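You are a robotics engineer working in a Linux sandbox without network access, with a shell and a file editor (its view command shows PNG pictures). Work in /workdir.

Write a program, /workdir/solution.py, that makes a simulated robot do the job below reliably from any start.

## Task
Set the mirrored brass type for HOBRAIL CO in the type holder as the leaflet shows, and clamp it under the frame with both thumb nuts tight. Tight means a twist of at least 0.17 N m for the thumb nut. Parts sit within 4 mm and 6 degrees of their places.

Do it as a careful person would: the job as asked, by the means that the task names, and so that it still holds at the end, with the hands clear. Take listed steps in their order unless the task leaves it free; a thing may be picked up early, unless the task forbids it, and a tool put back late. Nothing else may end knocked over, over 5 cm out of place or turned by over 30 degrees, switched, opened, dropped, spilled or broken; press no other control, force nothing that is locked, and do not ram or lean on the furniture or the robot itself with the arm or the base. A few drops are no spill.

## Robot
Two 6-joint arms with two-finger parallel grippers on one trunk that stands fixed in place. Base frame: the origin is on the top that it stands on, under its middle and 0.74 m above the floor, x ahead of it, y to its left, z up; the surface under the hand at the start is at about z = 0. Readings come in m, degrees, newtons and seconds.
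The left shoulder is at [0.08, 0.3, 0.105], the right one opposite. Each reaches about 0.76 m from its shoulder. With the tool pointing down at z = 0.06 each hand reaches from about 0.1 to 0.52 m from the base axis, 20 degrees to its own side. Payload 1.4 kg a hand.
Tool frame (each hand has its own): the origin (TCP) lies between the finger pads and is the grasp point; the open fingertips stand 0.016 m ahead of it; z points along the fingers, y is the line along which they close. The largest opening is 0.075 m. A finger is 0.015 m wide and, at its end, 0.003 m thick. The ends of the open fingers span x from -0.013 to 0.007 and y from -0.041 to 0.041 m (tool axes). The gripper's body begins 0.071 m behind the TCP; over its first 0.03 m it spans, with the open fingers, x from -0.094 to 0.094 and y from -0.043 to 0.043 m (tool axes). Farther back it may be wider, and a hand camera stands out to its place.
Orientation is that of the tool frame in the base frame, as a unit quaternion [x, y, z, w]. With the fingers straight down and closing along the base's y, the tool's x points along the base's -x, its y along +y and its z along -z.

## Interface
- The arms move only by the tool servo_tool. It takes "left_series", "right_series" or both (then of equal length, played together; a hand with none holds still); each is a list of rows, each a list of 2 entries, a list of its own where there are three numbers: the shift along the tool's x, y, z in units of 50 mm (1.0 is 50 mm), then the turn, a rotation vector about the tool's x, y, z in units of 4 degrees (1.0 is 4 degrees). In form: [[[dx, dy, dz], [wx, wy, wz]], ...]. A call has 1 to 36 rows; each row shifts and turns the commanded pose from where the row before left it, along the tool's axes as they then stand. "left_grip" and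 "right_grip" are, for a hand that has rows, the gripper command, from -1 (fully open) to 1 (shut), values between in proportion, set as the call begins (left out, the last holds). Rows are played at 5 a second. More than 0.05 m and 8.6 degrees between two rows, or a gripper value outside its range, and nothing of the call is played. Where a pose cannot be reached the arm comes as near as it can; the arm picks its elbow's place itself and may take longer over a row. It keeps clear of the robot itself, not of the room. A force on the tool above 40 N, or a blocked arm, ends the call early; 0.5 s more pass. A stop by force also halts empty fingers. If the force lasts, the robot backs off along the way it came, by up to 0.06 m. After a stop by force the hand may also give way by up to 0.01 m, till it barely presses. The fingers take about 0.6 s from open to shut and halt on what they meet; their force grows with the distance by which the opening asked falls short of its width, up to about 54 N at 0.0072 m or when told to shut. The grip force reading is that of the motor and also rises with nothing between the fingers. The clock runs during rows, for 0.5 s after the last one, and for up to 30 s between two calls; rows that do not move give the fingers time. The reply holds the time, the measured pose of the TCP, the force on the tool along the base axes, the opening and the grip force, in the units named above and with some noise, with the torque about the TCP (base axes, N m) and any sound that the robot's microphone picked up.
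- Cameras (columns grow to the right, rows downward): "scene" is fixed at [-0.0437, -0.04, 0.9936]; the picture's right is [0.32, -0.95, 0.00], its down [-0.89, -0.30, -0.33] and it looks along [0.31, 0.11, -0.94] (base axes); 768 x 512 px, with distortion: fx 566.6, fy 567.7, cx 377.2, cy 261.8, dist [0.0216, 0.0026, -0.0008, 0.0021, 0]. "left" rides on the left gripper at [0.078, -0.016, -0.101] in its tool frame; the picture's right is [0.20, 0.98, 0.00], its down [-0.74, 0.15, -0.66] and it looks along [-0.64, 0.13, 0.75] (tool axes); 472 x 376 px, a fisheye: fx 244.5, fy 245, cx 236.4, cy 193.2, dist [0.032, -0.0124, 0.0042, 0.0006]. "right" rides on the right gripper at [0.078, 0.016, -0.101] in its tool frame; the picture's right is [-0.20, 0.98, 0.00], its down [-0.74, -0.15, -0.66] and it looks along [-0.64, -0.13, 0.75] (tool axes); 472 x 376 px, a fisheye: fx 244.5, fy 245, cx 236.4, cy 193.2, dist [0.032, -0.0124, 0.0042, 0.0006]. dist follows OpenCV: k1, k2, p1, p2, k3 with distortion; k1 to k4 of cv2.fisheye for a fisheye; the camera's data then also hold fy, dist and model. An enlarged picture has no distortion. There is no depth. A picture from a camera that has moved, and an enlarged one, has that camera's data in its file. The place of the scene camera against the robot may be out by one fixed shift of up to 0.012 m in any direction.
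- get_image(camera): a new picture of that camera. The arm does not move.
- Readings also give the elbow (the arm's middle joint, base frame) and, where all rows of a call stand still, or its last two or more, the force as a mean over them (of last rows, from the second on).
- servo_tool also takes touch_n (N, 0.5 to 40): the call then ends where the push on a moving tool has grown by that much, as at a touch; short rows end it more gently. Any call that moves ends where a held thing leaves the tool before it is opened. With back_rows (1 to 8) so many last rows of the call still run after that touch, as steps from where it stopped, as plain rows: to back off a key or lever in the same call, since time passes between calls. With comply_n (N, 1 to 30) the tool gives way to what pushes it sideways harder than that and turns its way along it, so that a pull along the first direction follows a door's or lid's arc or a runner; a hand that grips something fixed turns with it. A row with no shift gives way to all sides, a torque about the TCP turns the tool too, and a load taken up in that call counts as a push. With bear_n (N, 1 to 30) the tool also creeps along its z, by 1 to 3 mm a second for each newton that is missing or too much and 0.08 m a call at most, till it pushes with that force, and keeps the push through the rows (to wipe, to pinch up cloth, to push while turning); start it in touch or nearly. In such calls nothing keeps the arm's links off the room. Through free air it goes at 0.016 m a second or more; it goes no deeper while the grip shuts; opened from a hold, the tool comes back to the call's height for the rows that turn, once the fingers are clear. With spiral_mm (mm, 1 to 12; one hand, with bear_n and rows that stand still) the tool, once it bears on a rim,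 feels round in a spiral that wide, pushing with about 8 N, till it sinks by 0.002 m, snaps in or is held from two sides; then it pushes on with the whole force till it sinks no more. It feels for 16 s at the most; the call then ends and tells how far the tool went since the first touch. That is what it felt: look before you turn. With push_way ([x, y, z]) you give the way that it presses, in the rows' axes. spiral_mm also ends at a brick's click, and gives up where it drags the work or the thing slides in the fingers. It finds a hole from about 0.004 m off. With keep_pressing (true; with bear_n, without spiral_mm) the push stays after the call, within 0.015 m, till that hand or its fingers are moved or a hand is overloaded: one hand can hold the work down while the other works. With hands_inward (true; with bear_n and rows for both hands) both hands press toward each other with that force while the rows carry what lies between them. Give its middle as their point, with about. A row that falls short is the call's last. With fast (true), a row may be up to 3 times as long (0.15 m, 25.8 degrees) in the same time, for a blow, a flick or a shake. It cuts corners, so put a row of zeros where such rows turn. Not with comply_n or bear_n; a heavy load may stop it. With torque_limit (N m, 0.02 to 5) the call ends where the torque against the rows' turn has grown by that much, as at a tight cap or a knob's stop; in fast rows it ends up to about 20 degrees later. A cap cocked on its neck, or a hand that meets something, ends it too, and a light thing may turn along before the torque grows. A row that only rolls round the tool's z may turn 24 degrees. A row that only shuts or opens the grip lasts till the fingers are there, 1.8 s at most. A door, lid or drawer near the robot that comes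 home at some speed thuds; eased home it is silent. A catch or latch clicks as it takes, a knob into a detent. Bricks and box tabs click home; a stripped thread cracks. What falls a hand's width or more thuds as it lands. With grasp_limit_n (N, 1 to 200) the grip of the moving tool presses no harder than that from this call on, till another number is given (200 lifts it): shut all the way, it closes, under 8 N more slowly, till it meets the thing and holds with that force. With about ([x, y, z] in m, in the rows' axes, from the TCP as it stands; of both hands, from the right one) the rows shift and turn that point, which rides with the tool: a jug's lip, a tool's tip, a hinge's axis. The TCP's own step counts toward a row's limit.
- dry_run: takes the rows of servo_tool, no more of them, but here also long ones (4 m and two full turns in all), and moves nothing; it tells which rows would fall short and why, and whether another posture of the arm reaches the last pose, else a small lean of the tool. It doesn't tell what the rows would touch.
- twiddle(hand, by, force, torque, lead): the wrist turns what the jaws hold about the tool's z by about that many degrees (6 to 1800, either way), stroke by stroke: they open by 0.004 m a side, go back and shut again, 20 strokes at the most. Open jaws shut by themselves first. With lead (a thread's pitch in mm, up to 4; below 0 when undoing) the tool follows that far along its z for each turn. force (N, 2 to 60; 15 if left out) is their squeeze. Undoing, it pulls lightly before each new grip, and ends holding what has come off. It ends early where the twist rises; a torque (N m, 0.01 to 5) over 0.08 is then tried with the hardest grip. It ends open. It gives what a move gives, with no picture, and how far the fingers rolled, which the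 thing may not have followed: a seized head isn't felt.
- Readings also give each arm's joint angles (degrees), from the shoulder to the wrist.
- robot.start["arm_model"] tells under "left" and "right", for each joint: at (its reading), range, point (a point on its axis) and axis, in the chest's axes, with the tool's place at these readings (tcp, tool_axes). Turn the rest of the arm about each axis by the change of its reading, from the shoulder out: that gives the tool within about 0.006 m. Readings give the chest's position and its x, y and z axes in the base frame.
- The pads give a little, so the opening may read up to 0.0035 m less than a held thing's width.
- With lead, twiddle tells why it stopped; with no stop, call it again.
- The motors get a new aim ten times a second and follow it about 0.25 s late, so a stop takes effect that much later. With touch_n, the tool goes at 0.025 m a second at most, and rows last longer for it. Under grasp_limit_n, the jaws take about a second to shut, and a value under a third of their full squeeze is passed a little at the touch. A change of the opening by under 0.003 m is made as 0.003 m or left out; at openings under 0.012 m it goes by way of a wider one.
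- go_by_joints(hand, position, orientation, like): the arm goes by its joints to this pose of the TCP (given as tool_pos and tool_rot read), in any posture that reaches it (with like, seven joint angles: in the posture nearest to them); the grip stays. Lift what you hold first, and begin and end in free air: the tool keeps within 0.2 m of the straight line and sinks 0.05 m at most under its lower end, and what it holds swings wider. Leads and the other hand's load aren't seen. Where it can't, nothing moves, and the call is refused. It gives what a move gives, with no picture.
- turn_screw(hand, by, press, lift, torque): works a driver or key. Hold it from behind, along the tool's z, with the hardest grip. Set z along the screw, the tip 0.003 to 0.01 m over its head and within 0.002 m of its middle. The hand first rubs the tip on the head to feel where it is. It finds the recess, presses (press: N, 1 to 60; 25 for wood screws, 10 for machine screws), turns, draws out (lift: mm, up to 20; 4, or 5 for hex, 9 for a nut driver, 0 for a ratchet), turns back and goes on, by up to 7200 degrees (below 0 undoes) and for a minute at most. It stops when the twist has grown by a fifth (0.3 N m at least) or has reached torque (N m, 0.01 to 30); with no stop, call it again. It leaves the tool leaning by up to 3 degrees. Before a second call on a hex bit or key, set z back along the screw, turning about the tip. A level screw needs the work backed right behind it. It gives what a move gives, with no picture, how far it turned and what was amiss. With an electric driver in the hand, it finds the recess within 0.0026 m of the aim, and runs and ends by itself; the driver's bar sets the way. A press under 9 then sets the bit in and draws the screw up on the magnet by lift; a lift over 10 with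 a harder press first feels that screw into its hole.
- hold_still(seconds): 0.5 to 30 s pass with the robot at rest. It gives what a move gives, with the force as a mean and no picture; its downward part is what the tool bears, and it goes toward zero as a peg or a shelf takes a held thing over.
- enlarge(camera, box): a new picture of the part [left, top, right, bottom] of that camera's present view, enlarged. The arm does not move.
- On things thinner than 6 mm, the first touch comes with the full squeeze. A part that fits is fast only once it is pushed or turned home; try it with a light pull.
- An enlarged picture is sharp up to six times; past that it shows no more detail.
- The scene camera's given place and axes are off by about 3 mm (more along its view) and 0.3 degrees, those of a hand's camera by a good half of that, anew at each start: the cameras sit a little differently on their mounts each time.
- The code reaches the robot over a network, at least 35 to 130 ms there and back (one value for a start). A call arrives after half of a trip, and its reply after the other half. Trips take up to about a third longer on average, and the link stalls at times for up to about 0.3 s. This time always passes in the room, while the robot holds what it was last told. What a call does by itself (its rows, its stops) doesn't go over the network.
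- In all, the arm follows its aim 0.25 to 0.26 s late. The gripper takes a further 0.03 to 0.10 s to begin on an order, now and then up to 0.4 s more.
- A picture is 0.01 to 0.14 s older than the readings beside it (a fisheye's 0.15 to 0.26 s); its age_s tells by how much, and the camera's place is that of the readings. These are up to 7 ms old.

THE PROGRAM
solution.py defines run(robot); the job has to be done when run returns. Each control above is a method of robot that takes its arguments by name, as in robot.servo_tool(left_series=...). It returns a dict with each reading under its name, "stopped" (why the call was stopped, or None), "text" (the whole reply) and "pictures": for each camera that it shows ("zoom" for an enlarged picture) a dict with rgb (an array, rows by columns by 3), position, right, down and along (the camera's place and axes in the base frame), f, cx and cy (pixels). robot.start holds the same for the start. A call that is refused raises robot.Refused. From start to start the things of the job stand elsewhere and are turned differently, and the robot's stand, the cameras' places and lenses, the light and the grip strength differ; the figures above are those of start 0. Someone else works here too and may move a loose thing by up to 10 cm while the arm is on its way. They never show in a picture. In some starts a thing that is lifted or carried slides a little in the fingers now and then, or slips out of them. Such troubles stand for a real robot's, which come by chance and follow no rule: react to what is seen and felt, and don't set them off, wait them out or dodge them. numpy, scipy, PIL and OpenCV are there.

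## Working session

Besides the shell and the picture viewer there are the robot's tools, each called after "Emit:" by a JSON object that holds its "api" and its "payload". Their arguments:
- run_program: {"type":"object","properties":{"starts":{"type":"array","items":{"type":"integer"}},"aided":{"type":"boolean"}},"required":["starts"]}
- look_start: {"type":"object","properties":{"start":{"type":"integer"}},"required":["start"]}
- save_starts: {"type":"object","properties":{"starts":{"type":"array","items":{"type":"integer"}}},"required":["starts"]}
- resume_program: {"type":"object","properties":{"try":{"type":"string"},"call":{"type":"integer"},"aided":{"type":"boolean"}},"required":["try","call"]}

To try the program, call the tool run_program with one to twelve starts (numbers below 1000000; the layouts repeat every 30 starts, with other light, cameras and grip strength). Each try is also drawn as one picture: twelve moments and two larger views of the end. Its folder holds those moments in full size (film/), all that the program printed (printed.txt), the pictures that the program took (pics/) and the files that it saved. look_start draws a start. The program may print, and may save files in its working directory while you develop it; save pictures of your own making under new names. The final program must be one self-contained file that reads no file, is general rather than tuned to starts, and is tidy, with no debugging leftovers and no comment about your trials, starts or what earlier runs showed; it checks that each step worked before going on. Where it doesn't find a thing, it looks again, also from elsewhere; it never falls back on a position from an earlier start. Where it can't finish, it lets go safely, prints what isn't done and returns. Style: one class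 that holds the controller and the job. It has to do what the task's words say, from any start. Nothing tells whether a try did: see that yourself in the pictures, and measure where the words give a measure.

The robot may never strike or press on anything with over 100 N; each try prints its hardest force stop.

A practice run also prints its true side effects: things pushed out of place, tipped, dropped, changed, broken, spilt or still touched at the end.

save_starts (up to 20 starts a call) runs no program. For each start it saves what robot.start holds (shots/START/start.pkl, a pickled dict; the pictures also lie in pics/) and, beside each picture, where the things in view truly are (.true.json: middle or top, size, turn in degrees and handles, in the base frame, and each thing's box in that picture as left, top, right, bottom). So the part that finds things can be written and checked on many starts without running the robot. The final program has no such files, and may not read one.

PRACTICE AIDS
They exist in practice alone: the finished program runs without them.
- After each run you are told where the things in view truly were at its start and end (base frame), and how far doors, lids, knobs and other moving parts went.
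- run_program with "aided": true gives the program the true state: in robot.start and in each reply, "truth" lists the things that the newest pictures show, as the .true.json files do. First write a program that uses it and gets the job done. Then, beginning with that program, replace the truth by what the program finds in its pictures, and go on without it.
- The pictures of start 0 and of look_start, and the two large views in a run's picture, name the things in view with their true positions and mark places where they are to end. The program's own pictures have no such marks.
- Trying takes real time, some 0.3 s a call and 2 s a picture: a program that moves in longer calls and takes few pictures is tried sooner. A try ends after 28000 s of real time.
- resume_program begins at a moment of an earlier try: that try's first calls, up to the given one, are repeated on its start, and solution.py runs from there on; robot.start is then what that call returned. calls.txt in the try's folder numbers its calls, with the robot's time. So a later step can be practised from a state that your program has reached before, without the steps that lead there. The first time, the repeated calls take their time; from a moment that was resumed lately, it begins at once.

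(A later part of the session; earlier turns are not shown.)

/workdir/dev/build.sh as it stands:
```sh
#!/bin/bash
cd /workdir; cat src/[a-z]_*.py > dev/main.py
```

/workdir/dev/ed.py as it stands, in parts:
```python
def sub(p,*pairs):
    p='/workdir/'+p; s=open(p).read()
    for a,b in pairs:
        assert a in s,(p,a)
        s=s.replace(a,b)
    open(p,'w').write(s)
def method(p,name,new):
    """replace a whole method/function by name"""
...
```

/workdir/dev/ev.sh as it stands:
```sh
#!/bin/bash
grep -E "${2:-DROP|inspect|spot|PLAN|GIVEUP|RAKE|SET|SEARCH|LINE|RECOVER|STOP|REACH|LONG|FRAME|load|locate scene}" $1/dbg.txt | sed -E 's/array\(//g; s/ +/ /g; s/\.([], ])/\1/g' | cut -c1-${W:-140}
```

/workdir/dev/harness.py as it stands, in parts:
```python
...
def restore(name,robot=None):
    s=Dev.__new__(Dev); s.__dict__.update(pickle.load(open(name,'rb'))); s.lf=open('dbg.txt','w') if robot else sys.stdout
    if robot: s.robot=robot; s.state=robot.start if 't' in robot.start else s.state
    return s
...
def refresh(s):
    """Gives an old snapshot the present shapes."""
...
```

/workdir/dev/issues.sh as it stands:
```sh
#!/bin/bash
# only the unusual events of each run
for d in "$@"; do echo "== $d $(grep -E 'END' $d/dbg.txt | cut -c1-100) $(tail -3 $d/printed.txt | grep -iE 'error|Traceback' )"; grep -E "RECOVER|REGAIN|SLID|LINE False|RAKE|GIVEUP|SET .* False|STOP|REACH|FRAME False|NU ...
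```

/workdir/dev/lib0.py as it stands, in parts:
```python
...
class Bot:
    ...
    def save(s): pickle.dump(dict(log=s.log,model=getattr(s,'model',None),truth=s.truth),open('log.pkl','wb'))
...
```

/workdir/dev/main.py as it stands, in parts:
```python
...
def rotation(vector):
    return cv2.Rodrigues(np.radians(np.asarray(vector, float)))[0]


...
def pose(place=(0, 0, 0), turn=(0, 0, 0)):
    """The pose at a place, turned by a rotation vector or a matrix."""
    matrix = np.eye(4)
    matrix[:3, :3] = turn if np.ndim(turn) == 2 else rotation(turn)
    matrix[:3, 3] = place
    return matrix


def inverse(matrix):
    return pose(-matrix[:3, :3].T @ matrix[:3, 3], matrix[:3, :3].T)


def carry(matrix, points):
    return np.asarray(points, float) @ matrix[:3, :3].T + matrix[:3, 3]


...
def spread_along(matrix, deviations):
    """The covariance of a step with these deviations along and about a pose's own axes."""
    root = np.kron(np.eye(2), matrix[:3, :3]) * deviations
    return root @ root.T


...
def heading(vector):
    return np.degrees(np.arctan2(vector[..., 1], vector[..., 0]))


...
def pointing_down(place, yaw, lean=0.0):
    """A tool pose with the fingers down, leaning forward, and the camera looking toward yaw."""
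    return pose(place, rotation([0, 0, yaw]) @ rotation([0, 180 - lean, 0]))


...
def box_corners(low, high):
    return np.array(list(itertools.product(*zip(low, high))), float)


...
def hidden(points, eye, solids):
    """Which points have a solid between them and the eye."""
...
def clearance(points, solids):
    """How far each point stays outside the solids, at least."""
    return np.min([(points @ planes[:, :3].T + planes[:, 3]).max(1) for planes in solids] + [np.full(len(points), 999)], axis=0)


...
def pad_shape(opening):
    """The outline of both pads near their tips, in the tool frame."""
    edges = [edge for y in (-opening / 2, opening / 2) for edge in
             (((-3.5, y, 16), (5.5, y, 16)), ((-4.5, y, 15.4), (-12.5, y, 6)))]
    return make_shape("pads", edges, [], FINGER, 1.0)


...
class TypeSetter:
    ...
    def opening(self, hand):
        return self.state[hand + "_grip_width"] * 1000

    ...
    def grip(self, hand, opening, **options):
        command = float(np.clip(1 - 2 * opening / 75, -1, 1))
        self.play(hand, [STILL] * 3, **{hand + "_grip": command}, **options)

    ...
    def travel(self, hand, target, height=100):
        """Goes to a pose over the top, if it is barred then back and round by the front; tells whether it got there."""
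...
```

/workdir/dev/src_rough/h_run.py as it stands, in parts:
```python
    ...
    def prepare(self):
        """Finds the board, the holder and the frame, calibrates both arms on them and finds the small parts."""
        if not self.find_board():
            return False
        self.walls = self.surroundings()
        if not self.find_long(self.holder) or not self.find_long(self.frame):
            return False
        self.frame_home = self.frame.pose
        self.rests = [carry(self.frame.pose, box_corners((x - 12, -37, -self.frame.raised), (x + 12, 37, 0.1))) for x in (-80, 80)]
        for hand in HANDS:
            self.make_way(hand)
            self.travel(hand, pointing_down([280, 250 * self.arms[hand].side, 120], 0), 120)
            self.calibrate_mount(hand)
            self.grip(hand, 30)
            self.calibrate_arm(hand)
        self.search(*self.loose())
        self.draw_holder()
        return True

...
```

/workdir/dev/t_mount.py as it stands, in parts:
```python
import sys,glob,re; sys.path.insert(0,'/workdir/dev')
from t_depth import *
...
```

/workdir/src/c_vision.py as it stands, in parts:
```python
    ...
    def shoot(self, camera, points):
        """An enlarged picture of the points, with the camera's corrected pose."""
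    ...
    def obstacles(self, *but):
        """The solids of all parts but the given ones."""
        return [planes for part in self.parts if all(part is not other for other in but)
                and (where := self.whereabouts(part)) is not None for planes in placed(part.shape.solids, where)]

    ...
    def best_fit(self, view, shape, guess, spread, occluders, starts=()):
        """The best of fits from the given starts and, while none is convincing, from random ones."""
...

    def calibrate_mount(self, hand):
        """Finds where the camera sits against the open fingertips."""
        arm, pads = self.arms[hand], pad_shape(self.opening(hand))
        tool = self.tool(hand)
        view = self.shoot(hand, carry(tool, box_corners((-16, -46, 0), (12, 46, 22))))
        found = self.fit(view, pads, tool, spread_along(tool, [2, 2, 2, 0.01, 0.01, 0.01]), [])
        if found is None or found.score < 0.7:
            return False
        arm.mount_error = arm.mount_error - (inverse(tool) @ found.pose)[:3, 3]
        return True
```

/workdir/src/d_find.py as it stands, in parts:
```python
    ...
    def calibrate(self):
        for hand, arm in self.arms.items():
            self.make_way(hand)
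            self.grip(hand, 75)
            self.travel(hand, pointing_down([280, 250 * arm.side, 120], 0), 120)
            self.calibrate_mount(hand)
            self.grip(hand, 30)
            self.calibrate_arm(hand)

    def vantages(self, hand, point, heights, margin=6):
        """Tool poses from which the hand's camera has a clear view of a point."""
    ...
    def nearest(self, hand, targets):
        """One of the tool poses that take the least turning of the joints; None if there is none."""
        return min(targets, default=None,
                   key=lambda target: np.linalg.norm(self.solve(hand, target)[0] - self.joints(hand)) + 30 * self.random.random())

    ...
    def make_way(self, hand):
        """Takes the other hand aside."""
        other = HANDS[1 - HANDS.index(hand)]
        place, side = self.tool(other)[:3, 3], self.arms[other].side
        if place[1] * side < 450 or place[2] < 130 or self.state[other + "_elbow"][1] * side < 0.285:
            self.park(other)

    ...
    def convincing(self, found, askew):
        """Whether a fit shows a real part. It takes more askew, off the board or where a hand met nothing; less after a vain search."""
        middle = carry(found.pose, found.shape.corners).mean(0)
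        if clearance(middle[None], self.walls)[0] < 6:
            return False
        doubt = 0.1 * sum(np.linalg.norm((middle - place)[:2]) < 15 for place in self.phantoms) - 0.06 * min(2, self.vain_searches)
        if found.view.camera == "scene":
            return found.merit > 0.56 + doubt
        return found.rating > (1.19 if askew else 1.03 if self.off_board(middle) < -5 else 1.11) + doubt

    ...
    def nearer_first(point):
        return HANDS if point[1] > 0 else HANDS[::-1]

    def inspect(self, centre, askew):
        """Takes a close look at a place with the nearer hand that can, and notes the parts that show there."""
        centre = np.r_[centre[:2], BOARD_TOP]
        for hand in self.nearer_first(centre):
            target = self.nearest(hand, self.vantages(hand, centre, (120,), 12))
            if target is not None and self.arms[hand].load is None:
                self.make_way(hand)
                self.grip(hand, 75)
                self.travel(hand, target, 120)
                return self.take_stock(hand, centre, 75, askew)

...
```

```bash
cd /workdir && cp -r src dev/src_bak7 && cat dev/ed.py && python3 - <<'E'
import sys; sys.path.insert(0,'/workdir/dev')
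from ed import *
method('src/c_vision.py','calibrate_mount','''    def calibrate_mount(self, hand):
        """Finds where the camera sits against the open fingertips, over other ground while they don't show cleanly."""
        arm = self.arms[hand]
        self.grip(hand, 75)
        for x, y in ((280, 250), (300, 170), (240, 320), (340, 270), (240, 200)):
            self.travel(hand, pointing_down([x, y * arm.side, 120], 0), 120)
            tool, pads = self.tool(hand), pad_shape(self.opening(hand))
            view = self.shoot(hand, carry(tool, box_corners((-16, -46, 0), (12, 46, 22))))
            starts = [pose((carry(tool, TIP) - view.pose[:3, 3]) * share) @ tool for share in np.linspace(-0.06, 0.06, 7)]
            found = self.best_fit(view, pads, tool, spread_along(tool, [3, 2, 4, 0.01, 0.01, 0.01]), [], [None] + starts)
            if found and found.score > 0.85:
                arm.mount_error = arm.mount_error - (inverse(tool) @ found.pose)[:3, 3]
                return True
        return False
''')
sub('src/d_find.py',('''        for hand, arm in self.arms.items():
            self.make_way(hand)
            self.grip(hand, 75)
            self.travel(hand, pointing_down([280, 250 * arm.side, 120], 0), 120)
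''','''        for hand in HANDS:
            self.make_way(hand)
'''),
('''        middle = carry(found.pose, found.shape.corners).mean(0)
        if clearance(middle[None], self.walls)[0] < 6:
            return False
''','''        middle, eye = carry(found.pose, found.shape.corners).mean(0), found.view.pose[:3, 3]
        set_twins = self.obstacles(*[part for part in self.parts if part.seat is None or part.shape is not found.shape])
        if clearance(middle[None], self.walls)[0] < 6 or hidden(middle[None] * 1.4 - eye * 0.4, eye, set_twins)[0]:
            return False
'''))
E
tail -22 src/c_vision.py; head -34 src/d_find.py | tail -10; grep -h END runs/0[3-6]*/dbg.txt | grep -F '[]' | sed -E 's/.*t=([0-9]+).*/\1/' | sort -n | tail -8 | tr '\n' ' '
```

```text
def sub(p,*pairs):
    p='/workdir/'+p; s=open(p).read()
    for a,b in pairs:
        assert a in s,(p,a)
        s=s.replace(a,b)
    open(p,'w').write(s)
def method(p,name,new):
    """replace a whole method/function by name"""
    import re
    p='/workdir/'+p; s=open(p).read()
    m=re.search(r'^((    )?(@staticmethod\n    )?def '+name+r'\()',s,re.M); assert m,name
    ind='    ' if m.group(2) else ''
    e=re.search(r'\n\n+(?='+ind+r'(def |@|# ----|class ))',s[m.end():])
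    end=m.end()+e.start() if e else len(s.rstrip('\n'))
    s=s[:m.start()]+new.strip('\n')+s[end:] if new.strip() else s[:m.start()]+s[end:].lstrip('\n')
    open(p,'w').write(s)
        count = int(swing * size / cell / 100)
        maps = self.edge_maps(view, guess[:3, 3] + [0, 0, shape.plane], radius + size + 45, cell)
        starts = self.sweep(maps, shape, guess, np.linspace(-swing, swing, 2 * count + 3) * (count > 0), radius)
        return self.best_fit(view, shape, guess, spread, view.blockers + self.obstacles(*members), [None, starts[0][1], starts[1][1]])

    # ---- Calibration ----

    def calibrate_mount(self, hand):
        """Finds where the camera sits against the open fingertips, over other ground while they don't show cleanly."""
        arm = self.arms[hand]
        self.grip(hand, 75)
        for x, y in ((280, 250), (300, 170), (240, 320), (340, 270), (240, 200)):
            self.travel(hand, pointing_down([x, y * arm.side, 120], 0), 120)
            tool, pads = self.tool(hand), pad_shape(self.opening(hand))
            view = self.shoot(hand, carry(tool, box_corners((-16, -46, 0), (12, 46, 22))))
            starts = [pose((carry(tool, TIP) - view.pose[:3, 3]) * share) @ tool for share in np.linspace(-0.06, 0.06, 7)]
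            found = self.best_fit(view, pads, tool, spread_along(tool, [3, 2, 4, 0.01, 0.01, 0.01]), [], [None] + starts)
            if found and found.score > 0.85:
                arm.mount_error = arm.mount_error - (inverse(tool) @ found.pose)[:3, 3]
                return True
        return False


    def calibrate(self):
        for hand in HANDS:
            self.make_way(hand)
            self.calibrate_mount(hand)
            self.grip(hand, 30)
            self.calibrate_arm(hand)

    def vantages(self, hand, point, heights, margin=6):
        """Tool poses from which the hand's camera has a clear view of a point."""
1746 1789 1810 1878 1932 1988 2041 2278 
```

Emit:
{"api": "run_program", "payload": {"starts": [66,70,71,72,73,74,77,78,79,94], "aided": true}}

```text
start 66: the program ran to its end; ended at 1587 s after 870 calls; force stops 0; side effects: none; picture: runs/069_start66/film.png
truly, at the start (base frame, m): type holder middle [0.275, 0.116, 0.03], turned -74.0 degrees; letter h block middle [0.257, -0.207, 0.024], turned 28.0 degrees; letter o block middle [0.328, 0.426, 0.024], turned -132.0 degrees; letter b block middle [0.373, -0.259, 0.024], turned -8.0 degrees; letter r block middle [0.493, 0.362, 0.024], turned -152.0 degrees; letter a block middle [0.292, 0.316, 0.024], turned 96.0 degrees; letter i block middle [0.469, -0.084, 0.024], turned 80.0 degrees; letter l block middle [0.332, -0.122, 0.024], turned 25.0 degrees; spacer block middle [0.22, 0.302, 0.024], turned -107.0 degrees; letter c block middle [0.226, -0.258, 0.024], turned 47.0 degrees; letter o block middle [0.466, 0.16, 0.024], turned -179.0 degrees; clamp frame middle [0.38, 0.09, 0.024], turned -90.0 degrees; thumb nut middle [0.453, 0.209, 0.02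], turned -28.0 degrees; thumb nut middle [0.48, -0.028, 0.02], turned -105.0 degrees; type board middle [0.345, 0.09, 0.01], turned -90.0 degrees; type leaflet middle [0.624, 0.192, 0.133], turned -90.0 degrees
truly, at the end (base frame, m): type holder middle [0.275, 0.116, 0.03], turned -74.0 degrees; letter h block middle [0.296, 0.041, 0.036], turned 106.0 degrees; letter o block middle [0.255, 0.188, 0.036], turned 106.0 degrees; letter b block middle [0.286, 0.077, 0.036], turned -74.0 degrees; letter r block middle [0.282, 0.092, 0.036], turned -74.0 degrees; letter a block middle [0.277, 0.111, 0.036], turned -74.0 degrees; letter i block middle [0.272, 0.127, 0.036], turned 106.0 degrees; letter l block middle [0.268, 0.14, 0.036], turned -74.0 degrees; spacer block middle [0.265, 0.153, 0.036], turned 106.0 degrees; letter c block middle [0.26, 0.169, 0.036], turned -74.0 degrees; letter o block middle [0.291, 0.06, 0.036], turned 106.0 degrees; clamp frame middle [0.275, 0.115, 0.038], turned -74.0 degrees; thumb nut middle [0.244, 0.226, 0.049], turned -122.0 degrees; thumb nut middle [0.306, 0.005, 0.049], turned -3.0 degrees; blue t-shirt middle [0.282, -0.519, 0.032], its own corners (two of the hem, then the upper outer ends) [[0.361, -0.515, 0.001], [0.289, -0.523, 0.001], [0.233, -0.421, 0.001], [0.337, -0.596, 0.001]], the middle of its top edge [0.198, -0.497, 0.005], 20% lying open
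[]

start 70: the program ran to its end; ended at 1435 s after 826 calls; force stops 0; side effects: none; picture: runs/069_start70/film.png
truly, at the start (base frame, m): type holder middle [0.239, 0.081, 0.03], turned -110.0 degrees; letter h block middle [0.319, -0.278, 0.024], turned 91.0 degrees; letter o block middle [0.267, 0.438, 0.024], turned -85.0 degrees; letter b block middle [0.413, -0.238, 0.024], turned 0.0 degrees; letter r block middle [0.345, 0.475, 0.024], turned 29.0 degrees; letter a block middle [0.219, 0.312, 0.024], turned -144.0 degrees; letter i block middle [0.466, -0.113, 0.024], turned 12.0 degrees; letter l block middle [0.352, -0.062, 0.024], turned -167.0 degrees; spacer block middle [0.172, 0.339, 0.024], turned -35.0 degrees; letter c block middle [0.181, -0.183, 0.024], turned 113.0 degrees; letter o block middle [0.331, 0.277, 0.024], turned -113.0 degrees; clamp frame middle [0.365, 0.1, 0.024], turned -90.0 degrees; thumb nut middle [0.45, 0.147, 0.02], turned -71.0 degrees; thumb nut middle [0.446, 0.215, 0.02], turned -72.0 degrees; type board middle [0.33, 0.1, 0.01], turned -90.0 degrees; blue t-shirt middle [0.282, -0.519, 0.032], its own corners (two of the hem, then the upper outer ends) [[0.361, -0.515, 0.001], [0.289, -0.523, 0.001], [0.233, -0.421, 0.001], [0.337, -0.596, 0.001]], the middle of its top edge [0.198, -0.497, 0.005], 20% lying open
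truly, at the end (base frame, m): type holder middle [0.239, 0.08, 0.03], turned -110.0 degrees; letter h block middle [0.213, 0.007, 0.036], turned 70.0 degrees; letter o block middle [0.265, 0.152, 0.036], turned 70.0 degrees; letter b block middle [0.226, 0.042, 0.036], turned -110.0 degrees; letter r block middle [0.231, 0.057, 0.036], turned -110.0 degrees; letter a block middle [0.238, 0.075, 0.036], turned -110.0 degrees; letter i block middle [0.244, 0.091, 0.036], turned 70.0 degrees; letter l block middle [0.248, 0.104, 0.036], turned -110.0 degrees; spacer block middle [0.252, 0.117, 0.036], turned 70.0 degrees; letter c block middle [0.258, 0.132, 0.036], turned -110.0 degrees; letter o block middle [0.22, 0.025, 0.036], turned 70.0 degrees; clamp frame middle [0.24, 0.081, 0.038], turned -110.0 degrees; thumb nut middle [0.2, -0.028, 0.049], turned 128.0 degrees; thumb nut middle [0.278, 0.188, 0.049], turned -171.0 degrees; blue t-shirt middle [0.282, -0.519, 0.032], its own corners (two of the hem, then the upper outer ends) [[0.361, -0.515, 0.001], [0.289, -0.523, 0.001], [0.233, -0.421, 0.001], [0.337, -0.596, 0.001]], the middle of its top edge [0.198, -0.497, 0.005], 20% lying open
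[]

start 71: the program ran to its end; ended at 1552 s after 875 calls; force stops 1, the hardest at 40 N; side effects: none; picture: runs/069_start71/film.png
truly, at the start (base frame, m): type holder middle [0.275, 0.09, 0.03], turned -90.0 degrees; letter h block middle [0.312, -0.283, 0.024], turned -13.0 degrees; letter o block middle [0.269, 0.446, 0.024], turned -33.0 degrees; letter b block middle [0.446, -0.166, 0.024], turned -10.0 degrees; letter r block middle [0.449, 0.392, 0.024], turned 66.0 degrees; letter a block middle [0.217, 0.33, 0.024], turned -130.0 degrees; letter i block middle [0.474, 0.015, 0.024], turned -42.0 degrees; letter l block middle [0.329, 0.023, 0.024], turned -150.0 degrees; spacer block middle [0.29, 0.335, 0.024], turned -90.0 degrees; letter c block middle [0.213, -0.189, 0.024], turned -146.0 degrees; letter o block middle [0.482, 0.28, 0.024], turned -91.0 degrees; clamp frame middle [0.38, 0.09, 0.024], turned -90.0 degrees; thumb nut middle [0.478, 0.181, 0.02], turned -115.0 degrees; thumb nut middle [0.33, -0.051, 0.02], turned -90.0 degrees; type board middle [0.345, 0.09, 0.01], turned -90.0 degrees; blue t-shirt middle [0.282, -0.519, 0.032], its own corners (two of the hem, then the upper outer ends) [[0.361, -0.515, 0.001], [0.289, -0.523, 0.001], [0.233, -0.421, 0.001], [0.337, -0.596, 0.001]], the middle of its top edge [0.198, -0.497, 0.005], 20% lying open
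truly, at the end (base frame, m): type holder middle [0.275, 0.089, 0.03], turned -90.0 degrees; letter h block middle [0.276, 0.011, 0.036], turned 90.0 degrees; letter o block middle [0.275, 0.165, 0.036], turned -90.0 degrees; letter b block middle [0.276, 0.048, 0.036], turned -90.0 degrees; letter r block middle [0.275, 0.065, 0.036], turned -90.0 degrees; letter a block middle [0.275, 0.084, 0.036], turned -90.0 degrees; letter i block middle [0.275, 0.101, 0.036], turned -90.0 degrees; letter l block middle [0.275, 0.114, 0.036], turned -90.0 degrees; spacer block middle [0.275, 0.128, 0.036], turned 90.0 degrees; letter c block middle [0.275, 0.144, 0.036], turned -90.0 degrees; letter o block middle [0.276, 0.03, 0.036], turned 90.0 degrees; clamp frame middle [0.275, 0.088, 0.038], turned -90.0 degrees; thumb nut middle [0.275, 0.204, 0.049], turned -48.0 degrees; thumb nut middle [0.275, -0.026, 0.049], turned -155.0 degrees; blue t-shirt middle [0.282, -0.519, 0.032], its own corners (two of the hem, then the upper outer ends) [[0.361, -0.515, 0.001], [0.289, -0.523, 0.001], [0.233, -0.421, 0.001], [0.337, -0.596, 0.001]], the middle of its top edge [0.198, -0.497, 0.005], 20% lying open
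[]

start 72: the program ran to its end; ended at 1552 s after 890 calls; force stops 0; side effects: none; picture: runs/069_start72/film.png
truly, at the start (base frame, m): type holder middle [0.275, 0.09, 0.03], turned -90.0 degrees; letter h block middle [0.194, -0.162, 0.024], turned -19.0 degrees; letter o block middle [0.273, 0.469, 0.024], turned 47.0 degrees; letter b block middle [0.477, -0.189, 0.024], turned -15.0 degrees; letter r block middle [0.431, 0.335, 0.024], turned 157.0 degrees; letter a block middle [0.255, 0.328, 0.024], turned -170.0 degrees; letter i block middle [0.492, 0.068, 0.024], turned 92.0 degrees; letter l block middle [0.438, -0.022, 0.024], turned 166.0 degrees; spacer block middle [0.182, 0.337, 0.024], turned -57.0 degrees; letter c block middle [0.196, -0.217, 0.024], turned -101.0 degrees; letter o block middle [0.477, 0.124, 0.024], turned 23.0 degrees; clamp frame middle [0.38, 0.09, 0.024], turned -90.0 degrees; thumb nut middle [0.464, 0.294, 0.02], turned -176.0 degrees; thumb nut middle [0.423, -0.071, 0.02], turned 84.0 degrees; type board middle [0.345, 0.09, 0.01], turned -90.0 degrees; blue t-shirt middle [0.282, -0.519, 0.032], its own corners (two of the hem, then the upper outer ends) [[0.361, -0.515, 0.001], [0.289, -0.523, 0.001], [0.233, -0.421, 0.001], [0.337, -0.596, 0.001]], the middle of its top edge [0.198, -0.497, 0.005], 20% lying open
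truly, at the end (base frame, m): type holder middle [0.274, 0.089, 0.03], turned -90.0 degrees; letter h block middle [0.274, 0.011, 0.036], turned 90.0 degrees; letter o block middle [0.274, 0.166, 0.036], turned -90.0 degrees; letter b block middle [0.274, 0.049, 0.036], turned -90.0 degrees; letter r block middle [0.274, 0.065, 0.036], turned -90.0 degrees; letter a block middle [0.274, 0.084, 0.036], turned -90.0 degrees; letter i block middle [0.274, 0.101, 0.036], turned 90.0 degrees; letter l block middle [0.274, 0.114, 0.036], turned -90.0 degrees; spacer block middle [0.274, 0.128, 0.036], turned 90.0 degrees; letter c block middle [0.274, 0.144, 0.036], turned -90.0 degrees; letter o block middle [0.274, 0.031, 0.036], turned -90.0 degrees; clamp frame middle [0.274, 0.089, 0.038], turned -90.0 degrees; thumb nut middle [0.274, 0.204, 0.049], turned -90.0 degrees; thumb nut middle [0.274, -0.026, 0.049], turned 26.0 degrees; blue t-shirt middle [0.282, -0.519, 0.032], its own corners (two of the hem, then the upper outer ends) [[0.361, -0.515, 0.001], [0.289, -0.523, 0.001], [0.233, -0.421, 0.001], [0.337, -0.596, 0.001]], the middle of its top edge [0.198, -0.497, 0.005], 20% lying open
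[]

start 73: the program ran to its end; ended at 2137 s after 1025 calls; force stops 0; side effects: none; picture: runs/069_start73/film.png
truly, at the start (base frame, m): type holder middle [0.211, 0.075, 0.03], turned 87.0 degrees; letter h block middle [0.225, -0.282, 0.024], turned 112.0 degrees; letter o block middle [0.306, 0.472, 0.024], turned 30.0 degrees; letter b block middle [0.44, -0.177, 0.024], turned 109.0 degrees; letter r block middle [0.371, 0.394, 0.024], turned -117.0 degrees; letter a block middle [0.29, 0.28, 0.024], turned -90.0 degrees; letter i block middle [0.473, -0.039, 0.024], turned -118.0 degrees; letter l block middle [0.472, 0.024, 0.024], turned 160.0 degrees; spacer block middle [0.288, 0.314, 0.024], turned 98.0 degrees; letter c block middle [0.243, -0.218, 0.024], turned -50.0 degrees; letter o block middle [0.468, 0.278, 0.024], turned 12.0 degrees; clamp frame middle [0.38, 0.09, 0.024], turned -90.0 degrees; thumb nut middle [0.434, 0.227, 0.02], turned 14.0 degrees; thumb nut middle [0.464, 0.073, 0.02], turned -83.0 degrees; type board middle [0.345, 0.09, 0.01], turned -90.0 degrees; blue t-shirt middle [0.282, -0.519, 0.032], its own corners (two of the hem, then the upper outer ends) [[0.361, -0.515, 0.001], [0.289, -0.523, 0.001], [0.233, -0.421, 0.001], [0.337, -0.596, 0.001]], the middle of its top edge [0.198, -0.497, 0.005], 20% lying open
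truly, at the end (base frame, m): type holder middle [0.211, 0.074, 0.03], turned 87.0 degrees; letter h block middle [0.208, -0.003, 0.036], turned -93.0 degrees; letter o block middle [0.214, 0.149, 0.036], turned -93.0 degrees; letter b block middle [0.209, 0.034, 0.036], turned -93.0 degrees; letter r block middle [0.21, 0.05, 0.036], turned -93.0 degrees; letter a block middle [0.211, 0.069, 0.036], turned -93.0 degrees; letter i block middle [0.211, 0.086, 0.036], turned -93.0 degrees; letter l block middle [0.212, 0.099, 0.036], turned -93.0 degrees; spacer block middle [0.213, 0.113, 0.036], turned 87.0 degrees; letter c block middle [0.213, 0.129, 0.036], turned -93.0 degrees; letter o block middle [0.208, 0.016, 0.036], turned -93.0 degrees; clamp frame middle [0.211, 0.074, 0.038], turned -92.0 degrees; thumb nut middle [0.216, 0.189, 0.049], turned 96.0 degrees; thumb nut middle [0.206, -0.04, 0.049], turned 168.0 degrees; blue t-shirt middle [0.282, -0.519, 0.032], its own corners (two of the hem, then the upper outer ends) [[0.361, -0.515, 0.001], [0.289, -0.523, 0.001], [0.233, -0.421, 0.001], [0.337, -0.596, 0.001]], the middle of its top edge [0.198, -0.497, 0.005], 20% lying open
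[]

start 74: the program ran to its end; ended at 1704 s after 935 calls; force stops 0; side effects: none; picture: runs/069_start74/film.png
truly, at the start (base frame, m): type holder middle [0.211, 0.028, 0.03], turned 62.0 degrees; letter h block middle [0.281, -0.237, 0.024], turned 118.0 degrees; letter o block middle [0.255, 0.401, 0.024], turned -177.0 degrees; letter b block middle [0.354, -0.248, 0.024], turned -65.0 degrees; letter r block middle [0.384, 0.454, 0.024], turned -32.0 degrees; letter a block middle [0.248, 0.337, 0.024], turned 140.0 degrees; letter i block middle [0.386, -0.092, 0.024], turned -128.0 degrees; letter l block middle [0.471, 0.094, 0.024], turned 18.0 degrees; spacer block middle [0.144, 0.273, 0.007], turned 112.0 degrees; letter c block middle [0.201, -0.166, 0.024], turned 58.0 degrees; letter o block middle [0.43, 0.217, 0.024], turned 64.0 degrees; clamp frame middle [0.375, 0.093, 0.024], turned -91.0 degrees; thumb nut middle [0.365, 0.265, 0.02], turned 142.0 degrees; thumb nut middle [0.473, 0.048, 0.02], turned 31.0 degrees; type board middle [0.34, 0.094, 0.01], turned -91.0 degrees; blue t-shirt middle [0.282, -0.519, 0.032], its own corners (two of the hem, then the upper outer ends) [[0.361, -0.515, 0.001], [0.289, -0.523, 0.001], [0.233, -0.421, 0.001], [0.337, -0.596, 0.001]], the middle of its top edge [0.198, -0.497, 0.005], 20% lying open
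truly, at the end (base frame, m): type holder middle [0.21, 0.028, 0.03], turned 62.0 degrees; letter h block middle [0.174, -0.041, 0.036], turned -118.0 degrees; letter o block middle [0.246, 0.094, 0.036], turned 63.0 degrees; letter b block middle [0.191, -0.008, 0.036], turned -118.0 degrees; letter r block middle [0.199, 0.006, 0.036], turned -118.0 degrees; letter a block middle [0.208, 0.023, 0.036], turned -118.0 degrees; letter i block middle [0.216, 0.038, 0.036], turned -118.0 degrees; letter l block middle [0.222, 0.05, 0.036], turned -118.0 degrees; spacer block middle [0.229, 0.062, 0.036], turned 62.0 degrees; letter c block middle [0.237, 0.076, 0.036], turned -118.0 degrees; letter o block middle [0.183, -0.024, 0.036], turned 62.0 degrees; clamp frame middle [0.21, 0.027, 0.038], turned -118.0 degrees; thumb nut middle [0.265, 0.129, 0.049], turned -150.0 degrees; thumb nut middle [0.156, -0.073, 0.049], turned -43.0 degrees; blue t-shirt middle [0.282, -0.519, 0.032], its own corners (two of the hem, then the upper outer ends) [[0.361, -0.515, 0.001], [0.289, -0.523, 0.001], [0.233, -0.421, 0.001], [0.337, -0.596, 0.001]], the middle of its top edge [0.198, -0.497, 0.005], 20% lying open
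[]

start 77: the program ran to its end; ended at 1701 s after 967 calls; force stops 0; side effects: none; picture: runs/069_start77/film.png
truly, at the start (base frame, m): type holder middle [0.275, 0.09, 0.03], turned -90.0 degrees; letter h block middle [0.237, -0.241, 0.024], turned 126.0 degrees; letter o block middle [0.299, 0.45, 0.024], turned 91.0 degrees; letter b block middle [0.394, -0.215, 0.024], turned -155.0 degrees; letter r block middle [0.451, 0.366, 0.024], turned 162.0 degrees; letter a block middle [0.151, 0.267, 0.011], turned -73.0 degrees; letter i block middle [0.452, -0.044, 0.024], turned -74.0 degrees; letter l block middle [0.44, 0.07, 0.024], turned 96.0 degrees; spacer block middle [0.232, 0.34, 0.024], turned 108.0 degrees; letter c block middle [0.216, -0.177, 0.024], turned 107.0 degrees; letter o block middle [0.461, 0.258, 0.024], turned -30.0 degrees; clamp frame middle [0.38, 0.09, 0.024], turned -90.0 degrees; thumb nut middle [0.491, 0.147, 0.02], turned -9.0 degrees; thumb nut middle [0.346, -0.099, 0.02], turned -128.0 degrees; type board middle [0.345, 0.09, 0.01], turned -90.0 degrees; blue t-shirt middle [0.282, -0.519, 0.032], its own corners (two of the hem, then the upper outer ends) [[0.361, -0.515, 0.001], [0.289, -0.523, 0.001], [0.233, -0.421, 0.001], [0.337, -0.596, 0.001]], the middle of its top edge [0.198, -0.497, 0.005], 20% lying open
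truly, at the end (base frame, m): type holder middle [0.274, 0.09, 0.03], turned -90.0 degrees; letter h block middle [0.275, 0.012, 0.036], turned -90.0 degrees; letter o block middle [0.274, 0.166, 0.036], turned -90.0 degrees; letter b block middle [0.275, 0.049, 0.036], turned -90.0 degrees; letter r block middle [0.275, 0.066, 0.036], turned -90.0 degrees; letter a block middle [0.274, 0.085, 0.036], turned -90.0 degrees; letter i block middle [0.274, 0.102, 0.036], turned -90.0 degrees; letter l block middle [0.274, 0.115, 0.036], turned -90.0 degrees; spacer block middle [0.274, 0.129, 0.036], turned -90.0 degrees; letter c block middle [0.274, 0.145, 0.036], turned -90.0 degrees; letter o block middle [0.274, 0.031, 0.036], turned -90.0 degrees; clamp frame middle [0.274, 0.089, 0.038], turned -90.0 degrees; thumb nut middle [0.274, 0.205, 0.049], turned 77.0 degrees; thumb nut middle [0.275, -0.025, 0.049], turned -180.0 degrees; blue t-shirt middle [0.282, -0.519, 0.032], its own corners (two of the hem, then the upper outer ends) [[0.361, -0.515, 0.001], [0.289, -0.523, 0.001], [0.233, -0.421, 0.001], [0.337, -0.596, 0.001]], the middle of its top edge [0.198, -0.497, 0.005], 20% lying open
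[]

start 78: the program ran to its end; ended at 1344 s after 753 calls; force stops 0; side effects: none; picture: runs/069_start78/film.png
truly, at the start (base frame, m): type holder middle [0.236, 0.117, 0.03], turned 90.0 degrees; letter h block middle [0.325, -0.237, 0.024], turned -13.0 degrees; letter o block middle [0.316, 0.438, 0.024], turned 35.0 degrees; letter b block middle [0.465, -0.207, 0.024], turned 84.0 degrees; letter r block middle [0.366, 0.399, 0.024], turned 83.0 degrees; letter a block middle [0.22, 0.333, 0.024], turned -79.0 degrees; letter i block middle [0.316, -0.124, 0.024], turned -169.0 degrees; letter l block middle [0.33, 0.189, 0.024], turned 38.0 degrees; spacer block middle [0.29, 0.335, 0.024], turned -90.0 degrees; letter c block middle [0.191, -0.168, 0.024], turned 178.0 degrees; letter o block middle [0.477, 0.218, 0.024], turned 8.0 degrees; clamp frame middle [0.38, 0.09, 0.024], turned -90.0 degrees; thumb nut middle [0.406, 0.246, 0.02], turned -80.0 degrees; thumb nut middle [0.436, 0.093, 0.02], turned -27.0 degrees; type board middle [0.345, 0.09, 0.01], turned -90.0 degrees; blue t-shirt middle [0.282, -0.519, 0.032], its own corners (two of the hem, then the upper outer ends) [[0.361, -0.515, 0.001], [0.289, -0.523, 0.001], [0.233, -0.421, 0.001], [0.337, -0.596, 0.001]], the middle of its top edge [0.198, -0.497, 0.005], 20% lying open
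truly, at the end (base frame, m): type holder middle [0.235, 0.117, 0.03], turned 90.0 degrees; letter h block middle [0.235, 0.039, 0.036], turned 90.0 degrees; letter o block middle [0.235, 0.193, 0.036], turned -90.0 degrees; letter b block middle [0.235, 0.076, 0.036], turned -90.0 degrees; letter r block middle [0.235, 0.092, 0.036], turned -90.0 degrees; letter a block middle [0.235, 0.112, 0.036], turned -90.0 degrees; letter i block middle [0.235, 0.128, 0.036], turned -90.0 degrees; letter l block middle [0.235, 0.142, 0.036], turned -90.0 degrees; spacer block middle [0.235, 0.155, 0.036], turned 90.0 degrees; letter c block middle [0.235, 0.172, 0.036], turned -90.0 degrees; letter o block middle [0.235, 0.058, 0.036], turned -90.0 degrees; clamp frame middle [0.236, 0.117, 0.038], turned -90.0 degrees; thumb nut middle [0.235, 0.231, 0.049], turned 20.0 degrees; thumb nut middle [0.235, 0.002, 0.049], turned -131.0 degrees; blue t-shirt middle [0.282, -0.519, 0.032], its own corners (two of the hem, then the upper outer ends) [[0.361, -0.515, 0.001], [0.289, -0.523, 0.001], [0.233, -0.421, 0.001], [0.337, -0.596, 0.001]], the middle of its top edge [0.198, -0.497, 0.005], 20% lying open
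[]

start 79: the program ran to its end; ended at 1569 s after 846 calls; force stops 0; side effects: none; picture: runs/069_start79/film.png
truly, at the start (base frame, m): type holder middle [0.22, 0.002, 0.03], turned 109.0 degrees; letter h block middle [0.308, -0.234, 0.024], turned -157.0 degrees; letter o block middle [0.309, 0.467, 0.024], turned 119.0 degrees; letter b block middle [0.37, -0.168, 0.024], turned -114.0 degrees; letter r block middle [0.384, 0.442, 0.024], turned 12.0 degrees; letter a block middle [0.201, 0.324, 0.024], turned 46.0 degrees; letter i block middle [0.355, -0.127, 0.024], turned 155.0 degrees; letter l block middle [0.445, 0.008, 0.024], turned 110.0 degrees; spacer block middle [0.255, 0.307, 0.024], turned -164.0 degrees; letter c block middle [0.255, -0.257, 0.024], turned 81.0 degrees; letter o block middle [0.311, 0.186, 0.024], turned 177.0 degrees; clamp frame middle [0.362, 0.084, 0.024], turned -90.0 degrees; thumb nut middle [0.46, 0.302, 0.02], turned 176.0 degrees; thumb nut middle [0.321, -0.072, 0.02], turned -5.0 degrees; type board middle [0.327, 0.084, 0.01], turned -90.0 degrees; blue t-shirt middle [0.282, -0.519, 0.032], its own corners (two of the hem, then the upper outer ends) [[0.361, -0.515, 0.001], [0.289, -0.523, 0.001], [0.233, -0.421, 0.001], [0.337, -0.596, 0.001]], the middle of its top edge [0.198, -0.497, 0.005], 20% lying open
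truly, at the end (base frame, m): type holder middle [0.22, 0.002, 0.03], turned 109.0 degrees; letter h block middle [0.245, -0.072, 0.036], turned -71.0 degrees; letter o block middle [0.196, 0.074, 0.036], turned 108.0 degrees; letter b block middle [0.233, -0.037, 0.036], turned -71.0 degrees; letter r block middle [0.228, -0.021, 0.036], turned -71.0 degrees; letter a block middle [0.221, -0.003, 0.036], turned -71.0 degrees; letter i block middle [0.216, 0.013, 0.036], turned -71.0 degrees; letter l block middle [0.212, 0.025, 0.036], turned -71.0 degrees; spacer block middle [0.207, 0.038, 0.036], turned 109.0 degrees; letter c block middle [0.202, 0.054, 0.036], turned -72.0 degrees; letter o block middle [0.239, -0.054, 0.036], turned 109.0 degrees; clamp frame middle [0.22, 0.002, 0.038], turned -71.0 degrees; thumb nut middle [0.183, 0.11, 0.049], turned 42.0 degrees; thumb nut middle [0.256, -0.107, 0.049], turned 121.0 degrees; blue t-shirt middle [0.282, -0.519, 0.032], its own corners (two of the hem, then the upper outer ends) [[0.361, -0.515, 0.001], [0.289, -0.523, 0.001], [0.233, -0.421, 0.001], [0.337, -0.596, 0.001]], the middle of its top edge [0.198, -0.497, 0.005], 20% lying open
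[]

start 94: the program ran to its end; ended at 1447 s after 842 calls; force stops 0; side effects: none; picture: runs/069_start94/film.png
truly, at the start (base frame, m): type holder middle [0.276, 0.061, 0.03], turned 73.0 degrees; letter h block middle [0.293, -0.244, 0.024], turned -132.0 degrees; letter o block middle [0.243, 0.342, 0.024], turned 30.0 degrees; letter b block middle [0.34, -0.213, 0.024], turned 6.0 degrees; letter r block middle [0.382, 0.348, 0.024], turned 101.0 degrees; letter a block middle [0.29, 0.28, 0.024], turned -90.0 degrees; letter i block middle [0.475, -0.127, 0.024], turned 5.0 degrees; letter l block middle [0.389, -0.07, 0.024], turned 179.0 degrees; spacer block middle [0.203, 0.316, 0.024], turned 175.0 degrees; letter c block middle [0.252, -0.165, 0.024], turned -170.0 degrees; letter o block middle [0.474, 0.078, 0.024], turned -149.0 degrees; clamp frame middle [0.38, 0.09, 0.024], turned -90.0 degrees; thumb nut middle [0.478, 0.182, 0.02], turned 154.0 degrees; thumb nut middle [0.442, 0.004, 0.02], turned 20.0 degrees; type board middle [0.345, 0.09, 0.01], turned -90.0 degrees; blue t-shirt middle [0.282, -0.519, 0.032], its own corners (two of the hem, then the upper outer ends) [[0.361, -0.515, 0.001], [0.289, -0.523, 0.001], [0.233, -0.421, 0.001], [0.337, -0.596, 0.001]], the middle of its top edge [0.198, -0.497, 0.005], 20% lying open
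truly, at the end (base frame, m): type holder middle [0.276, 0.061, 0.03], turned 73.0 degrees; letter h block middle [0.253, -0.014, 0.036], turned -107.0 degrees; letter o block middle [0.298, 0.133, 0.036], turned -107.0 degrees; letter b block middle [0.264, 0.022, 0.036], turned -107.0 degrees; letter r block middle [0.269, 0.037, 0.036], turned -107.0 degrees; letter a block middle [0.275, 0.056, 0.036], turned -107.0 degrees; letter i block middle [0.28, 0.072, 0.036], turned 73.0 degrees; letter l block middle [0.284, 0.084, 0.036], turned -107.0 degrees; spacer block middle [0.287, 0.098, 0.036], turned -107.0 degrees; letter c block middle [0.292, 0.113, 0.036], turned -107.0 degrees; letter o block middle [0.259, 0.005, 0.036], turned 73.0 degrees; clamp frame middle [0.276, 0.06, 0.038], turned -107.0 degrees; thumb nut middle [0.31, 0.17, 0.049], turned -139.0 degrees; thumb nut middle [0.242, -0.049, 0.049], turned -67.0 degrees; blue t-shirt middle [0.282, -0.519, 0.032], its own corners (two of the hem, then the upper outer ends) [[0.361, -0.515, 0.001], [0.289, -0.523, 0.001], [0.233, -0.421, 0.001], [0.337, -0.596, 0.001]], the middle of its top edge [0.198, -0.497, 0.005], 20% lying open
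[]
```

```bash
cd /workdir && N=9 W=120 dev/issues.sh runs/069_*; sort -k3 -n /tmp/mem.txt | head -2; sort -k4 -n /tmp/mem.txt | tail -1; grep -hE "fit.* pads" runs/069*/dbg.txt | awk '{print $9}' | sort | uniq -c | tr '\n' ';'
```

```text
== runs/069_start66 [870 t=1587] END [] 1392s 
[387 t=635] SLID [ 2.2 -0.3 4.2 0.1 -2.6 -0.2]
== runs/069_start70 [826 t=1436] END [] 1355s 
== runs/069_start71 [875 t=1552] END [] 1431s 
[543 t=876] STOP servo_tool stopped in row 1 (left hand): the force on the tool passed its limit at 40 N (the readings a
[590 t=933] SET O left False
== runs/069_start72 [890 t=1552] END [] 1379s 
[152 t=272] STOP servo_tool stopped in row 5 (left hand): the held thing left the tool; the commanded pose is now the me
[152 t=272] GIVEUP left O w 0.0
[200 t=344] GIVEUP right B w 31.7
== runs/069_start73 [1025 t=2137] END [] 2050s 
[427 t=749] GIVEUP right L w 31.9
[638 t=1405] SLID [-7.7 -1.1 1.2 -0.2 9.5 0.3]
[640 t=1406] SLID [ 6.8 0.9 -0.7 0 -9.4 0.1]
[642 t=1408] SLID [-9.2 -0.8 0.3 0.3 -3.4 0.1]
[648 t=1417] SLID [ 6.1 0.4 2.7 0.8 0.8 -0.3]
[663 t=1445] GIVEUP left O w 32.1
[733 t=1523] SET O left False
== runs/069_start74 [935 t=1704] END [] 1661s 
[210 t=423] REACH as the arm can: row 1 (row 1: the arm can't take that pose from this posture; short by 0.0 m and 3.0 d
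[460 t=751] PLAN _ [153 269 6] None 75.0s
[478 t=802] GIVEUP left _ w 21.1
[486 t=818] RAKE drawn out True
[503 t=838] GIVEUP left _ w 0.0
== runs/069_start77 [967 t=1701] END [] 1575s 
[296 t=462] PLAN A [161 284 12] None 44.4s
[309 t=507] GIVEUP left _ w 18.0
[316 t=516] PLAN A [161 284 12] None 53.1s
[326 t=560] GIVEUP left A w 21.6
[333 t=570] RAKE drawn out True
[633 t=1039] SET O left False
[664 t=1072] SET O left False
[664 t=1072] GIVEUP left O w 18.0
== runs/069_start78 [753 t=1344] END [] 1194s 
[367 t=582] GIVEUP left L w 32.1
[439 t=686] SET _ left False
== runs/069_start79 [846 t=1569] END [] 1426s 
[328 t=580] GIVEUP left A w 35.8
== runs/069_start94 [842 t=1447] END [] 1284s 
[419 t=647] SET _ left False
[422 t=650] SET _ left False
[422 t=650] GIVEUP left _ w 17.8
15:27:44 2427 1557 9.08 3.92 1.84 19/178 14723
15:28:44 2345 1638 15.15 6.58 2.89 20/178 14729
15:28:44 2345 1638 15.15 6.58 2.89 20/178 14729
      4 0.98;      3 0.99;     13 1.00;
```

```bash
cd /workdir && awk -F'[][ ]' '$2>=528 && $2<=548' runs/069_start71/dbg.txt | grep -vE "fit x|  fit " | sed -E 's/array\(//g; s/ +/ /g; s/\.([], ])/\1/g' | cut -c1-130 | head -20; echo; awk -F'[][ ]' '$2>=420 && $2<=625' runs/069_start73/dbg.txt | grep -E "PLAN|GIVEUP|SEARCH|spot|inspect|RECOVER|locate" | sed -E 's/array\(//g; s/ +/ /g; s/\.([], ])/\1/g' | cut -c1-130 | awk 'NR<14 || /spot|SEARCH|PLAN/' | head -40; grep -c inspect runs/069_start73/dbg.txt
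```

```text
[528 t=858] at [64.4 -4.5 22.3] [-12.2 0.3 0.2] F [-0.2, 0.3, 1.5] TRUE [63 -2 20.5] tilt 14
[530 t=860] at [63.6 -5.2 22.2] [-12.3 0.7 0.1] F [0.0, 1.1, 2.3] TRUE [63 -2 20.5] tilt 14
[532 t=861] at [63.1 -5.5 22.2] [-12.5 1 0 ] F [-1.5, 0.5, 2.7] TRUE [62 -2 20.5] tilt 14
[534 t=863] at [60.4 -6 22.8] [-12.8 2 -0.1] F [-0.5, 0.2, 3.1] TRUE [60 -3 20.5] tilt 15
[536 t=867] at [58.8 -0.5 12.5] [-0.6 5.8 0.5] F [-1.6, 0.0, 4.3] TRUE [57 0 13.5] tilt 10
[538 t=870] at [58.6 -0.9 13.5] [0.4 2.1 0.9] F [-1.7, 5.8, 3.7] TRUE [55 0 12.5] tilt 5
[540 t=872] at [59 -0.4 14.7] [0.8 0.1 1.6] F [-2.2, 8.6, 3.1] TRUE [56 0 12.5] tilt 5
[542 t=875] at [57.6 -0.6 14.4] [1 0.3 1.4] F [-3.1, 10.6, 9.0] TRUE [55 0 12.5] tilt 2
[543 t=876] STOP servo_tool stopped in row 1 (left hand): the force on the tool passed its limit at 40 N (the readings are from af
[544 t=878] SET C left True
[546 t=879] LINE True H 0.2,-0.7(0.2) O 0.3,-0.8(0.9) B 0.3,-0.9(0.9) R 0.3,-0.8(0.7) A 0.4,-0.8(0.4) I 0.4,-0.6(0.4) L 0.5,-0.9(0
[546 t=879] PLAN O [279 454 12] ('left', 1, [ 0, 0, -1]), None) 0.4s

[424 t=739] PLAN L [485 26 12] ('right', 1, [-0.44, 0 , -0.9 ]), None) 0.1s
[427 t=749] 153 locate right L sc 0.50 sh 1.00 st 3.3 [10.8 2.8 2.3 0.4 -0.2 -5.8] err [23.83 4.95] yaw -5.9 tz 0.024 tilt 0
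[427 t=749] GIVEUP right L w 31.9
[429 t=752] SEARCH ['L']
[429 t=752] inspect [496 40 12] False
[450 t=767] spot 128 scene [('L', [487, 28], 1, 1.38)] upright
[450 t=767] spot 138 scene [('O', [240, 495], 1, 1.23)] upright
[450 t=767] spot 139 scene [('O', [240, 495], 1, 1.26)] upright
[450 t=767] inspect [487 28 26] False
[450 t=767] inspect [240 495 18] False
[453 t=782] spot 140 left [('O', [230, 480], 1, 1.27)] upright
[453 t=782] spot 148 scene [('L', [487, 28], 1, 1.38)] flat
[453 t=782] spot 158 scene [('L', [233, 479], 1, 0.93)] flat
[453 t=782] spot 159 scene [('L', [238, 494], 1, 0.94)] flat
[470 t=881] spot 172 right [('_', [200, -61], 1, 1.06)] upright
[479 t=932] spot 180 scene [('O', [240, 495], 1, 1.25)] upright
[479 t=932] spot 183 scene [('L', [238, 494], 1, 0.94)] flat
[527 t=1206] spot 223 right [('_', [126, -292], 1, 1.19)] upright
[542 t=1263] spot 238 right [('L', [486, 21], 1, 1.39)] upright
[542 t=1263] SEARCHED True 675s [('L', (485, 21, 1)), ('_', (297, 321, 1)), ('C', (249, -219, 1)), ('O', (315, 480, 1)), ('nut', (
[542 t=1263] PLAN L [485 21 12] ('right', 1, [-0.44, 0 , -0.9 ]), None) 5.5s
[579 t=1314] PLAN _ [297 321 12] ('left', 1, [ 0, 0, -1]), None) 0.1s
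[613 t=1367] PLAN C [ 249 -219 12] ('right', 1, [-0.26, 0 , -0.97]), None) 0.1s
59
```

```bash
cd /workdir/runs/069_start73 && grep -E "locate right" dbg.txt | sed -E 's/ +/ /g' | awk -F'[][ ]' '$2>395 && $2<560' | cut -c1-125; python3 -c "
from PIL import Image
Image.open('v153.jpg').resize((400,400)).save('/tmp/a.jpg')"
```

```text
[396 t=704] 137 locate right I sc 0.90 sh 1.00 st 1.6 [-0.6 -0.4 -2.2 -0.1 -0.3 -0.1] err [12.6 -0.42] yaw -0.8 tz 0.024 tilt
[427 t=749] 153 locate right L sc 0.50 sh 1.00 st 3.3 [10.8 2.8 2.3 0.4 -0.2 -5.8] err [23.83 4.95] yaw -5.9 tz 0.024 tilt 0
[545 t=1275] 154 locate right L sc 0.96 sh 1.00 st 1.5 [ 2. 4.9 -0. -0.3 -0.1 0.7] err [15.52 1.87] yaw -0.6 tz 0.024 tilt 0
[547 t=1276] 155 locate right L sc 0.90 sh 1.00 st 0.8 [-1.4 -1.3 0.5 -0.1 -0.1 0.3] err [14.03 0.38] yaw -0.2 tz 0.024 tilt 
[549 t=1278] 156 locate right L sc 0.90 sh 1.00 st 0.5 [-1.2 -0.7 0.1 -0. -0. 0.1] err [12.85 -0.13] yaw -0.1 tz 0.024 tilt 0
[551 t=1279] 157 locate right L sc 0.92 sh 1.00 st 0.4 [ 0.5 -0.6 -0.3 -0. -0.1 -0.2] err [13.35 -0.65] yaw -0.3 tz 0.024 til
[553 t=1280] 158 locate right L sc 0.92 sh 1.00 st 0.3 [-0. -0.4 -0.4 0. 0. -0.2] err [13.29 -1.03] yaw -0.5 tz 0.024 tilt 0
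```

View /tmp/a.jpg

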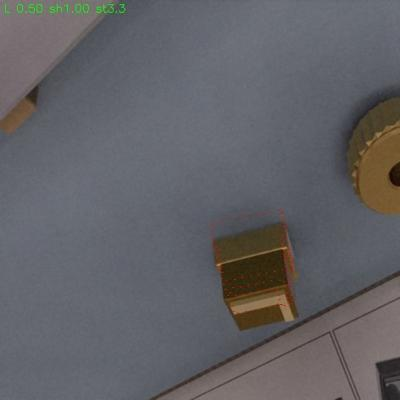

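```bash
cd /workdir && python3 - <<'E'
import sys; sys.path.insert(0,'/workdir/dev')
from ed import *
sub('src/d_find.py',('''        for hand in self.nearer_first(centre):
            target = self.nearest(hand, self.vantages(hand, centre, (120,), 12))
''','''        inward = rotation([0, 0, heading(self.board[:3, 3] - centre)])[:, 0]
        for short, hand in itertools.product((0, 40, 80), self.nearer_first(centre)):
            target = self.nearest(hand, self.vantages(hand, centre + inward * short, (120,), 12))
'''),('"""Takes a close look at a place with the nearer hand that can, and notes the parts that show there."""','"""Takes a look at a place, from as close by as a hand can, and notes the parts that show there."""'))
E
dev/build.sh; cat > dev/t_vant.py <<'E'
import sys; sys.path.insert(0,'/workdir/dev')
from harness import *
s=refresh(restore('runs/069_start73/'+sorted(f for f in os.listdir('runs/069_start73') if f.startswith('snap'))[3]))
t=time.time()
for x in (540,520,500,470,300,160,130,100,70):
    row=''
    for y in range(-420,620,45):
        c=np.array([x,y,12.]); inward=rotation([0,0,heading(s.board[:3,3]-c)])[:,0]; k='-'
        for short,h in itertools.product((0,40,80),s.nearer_first(c)):
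            if next(s.vantages(h,c+inward*short,(120,),12),None) is not None: k=str(short//40); break
        row+=k
    print(x,row)
print(s.board[:3,3],time.time()-t)
E
python3 dev/t_vant.py; sed -n 424,428p runs/069_start73/calls.txt | cut -c1-150
```

```text
540 10001111--221111111112--
520 00000001122111000000112-
500 000000000211000000000112
470 000000000000000000000011
300 000000000000000000000000
160 000000000000000000000000
130 000000000000000000000000
100 000100000000000010000000
70 002100000000000122000000
[356.23  91.19  12.  ] 13.808937788009644
424 738.7 s enlarge
425 742.3 s servo_tool
426 748.9 s servo_tool
427 749.0 s enlarge
428 750.5 s servo_tool
```

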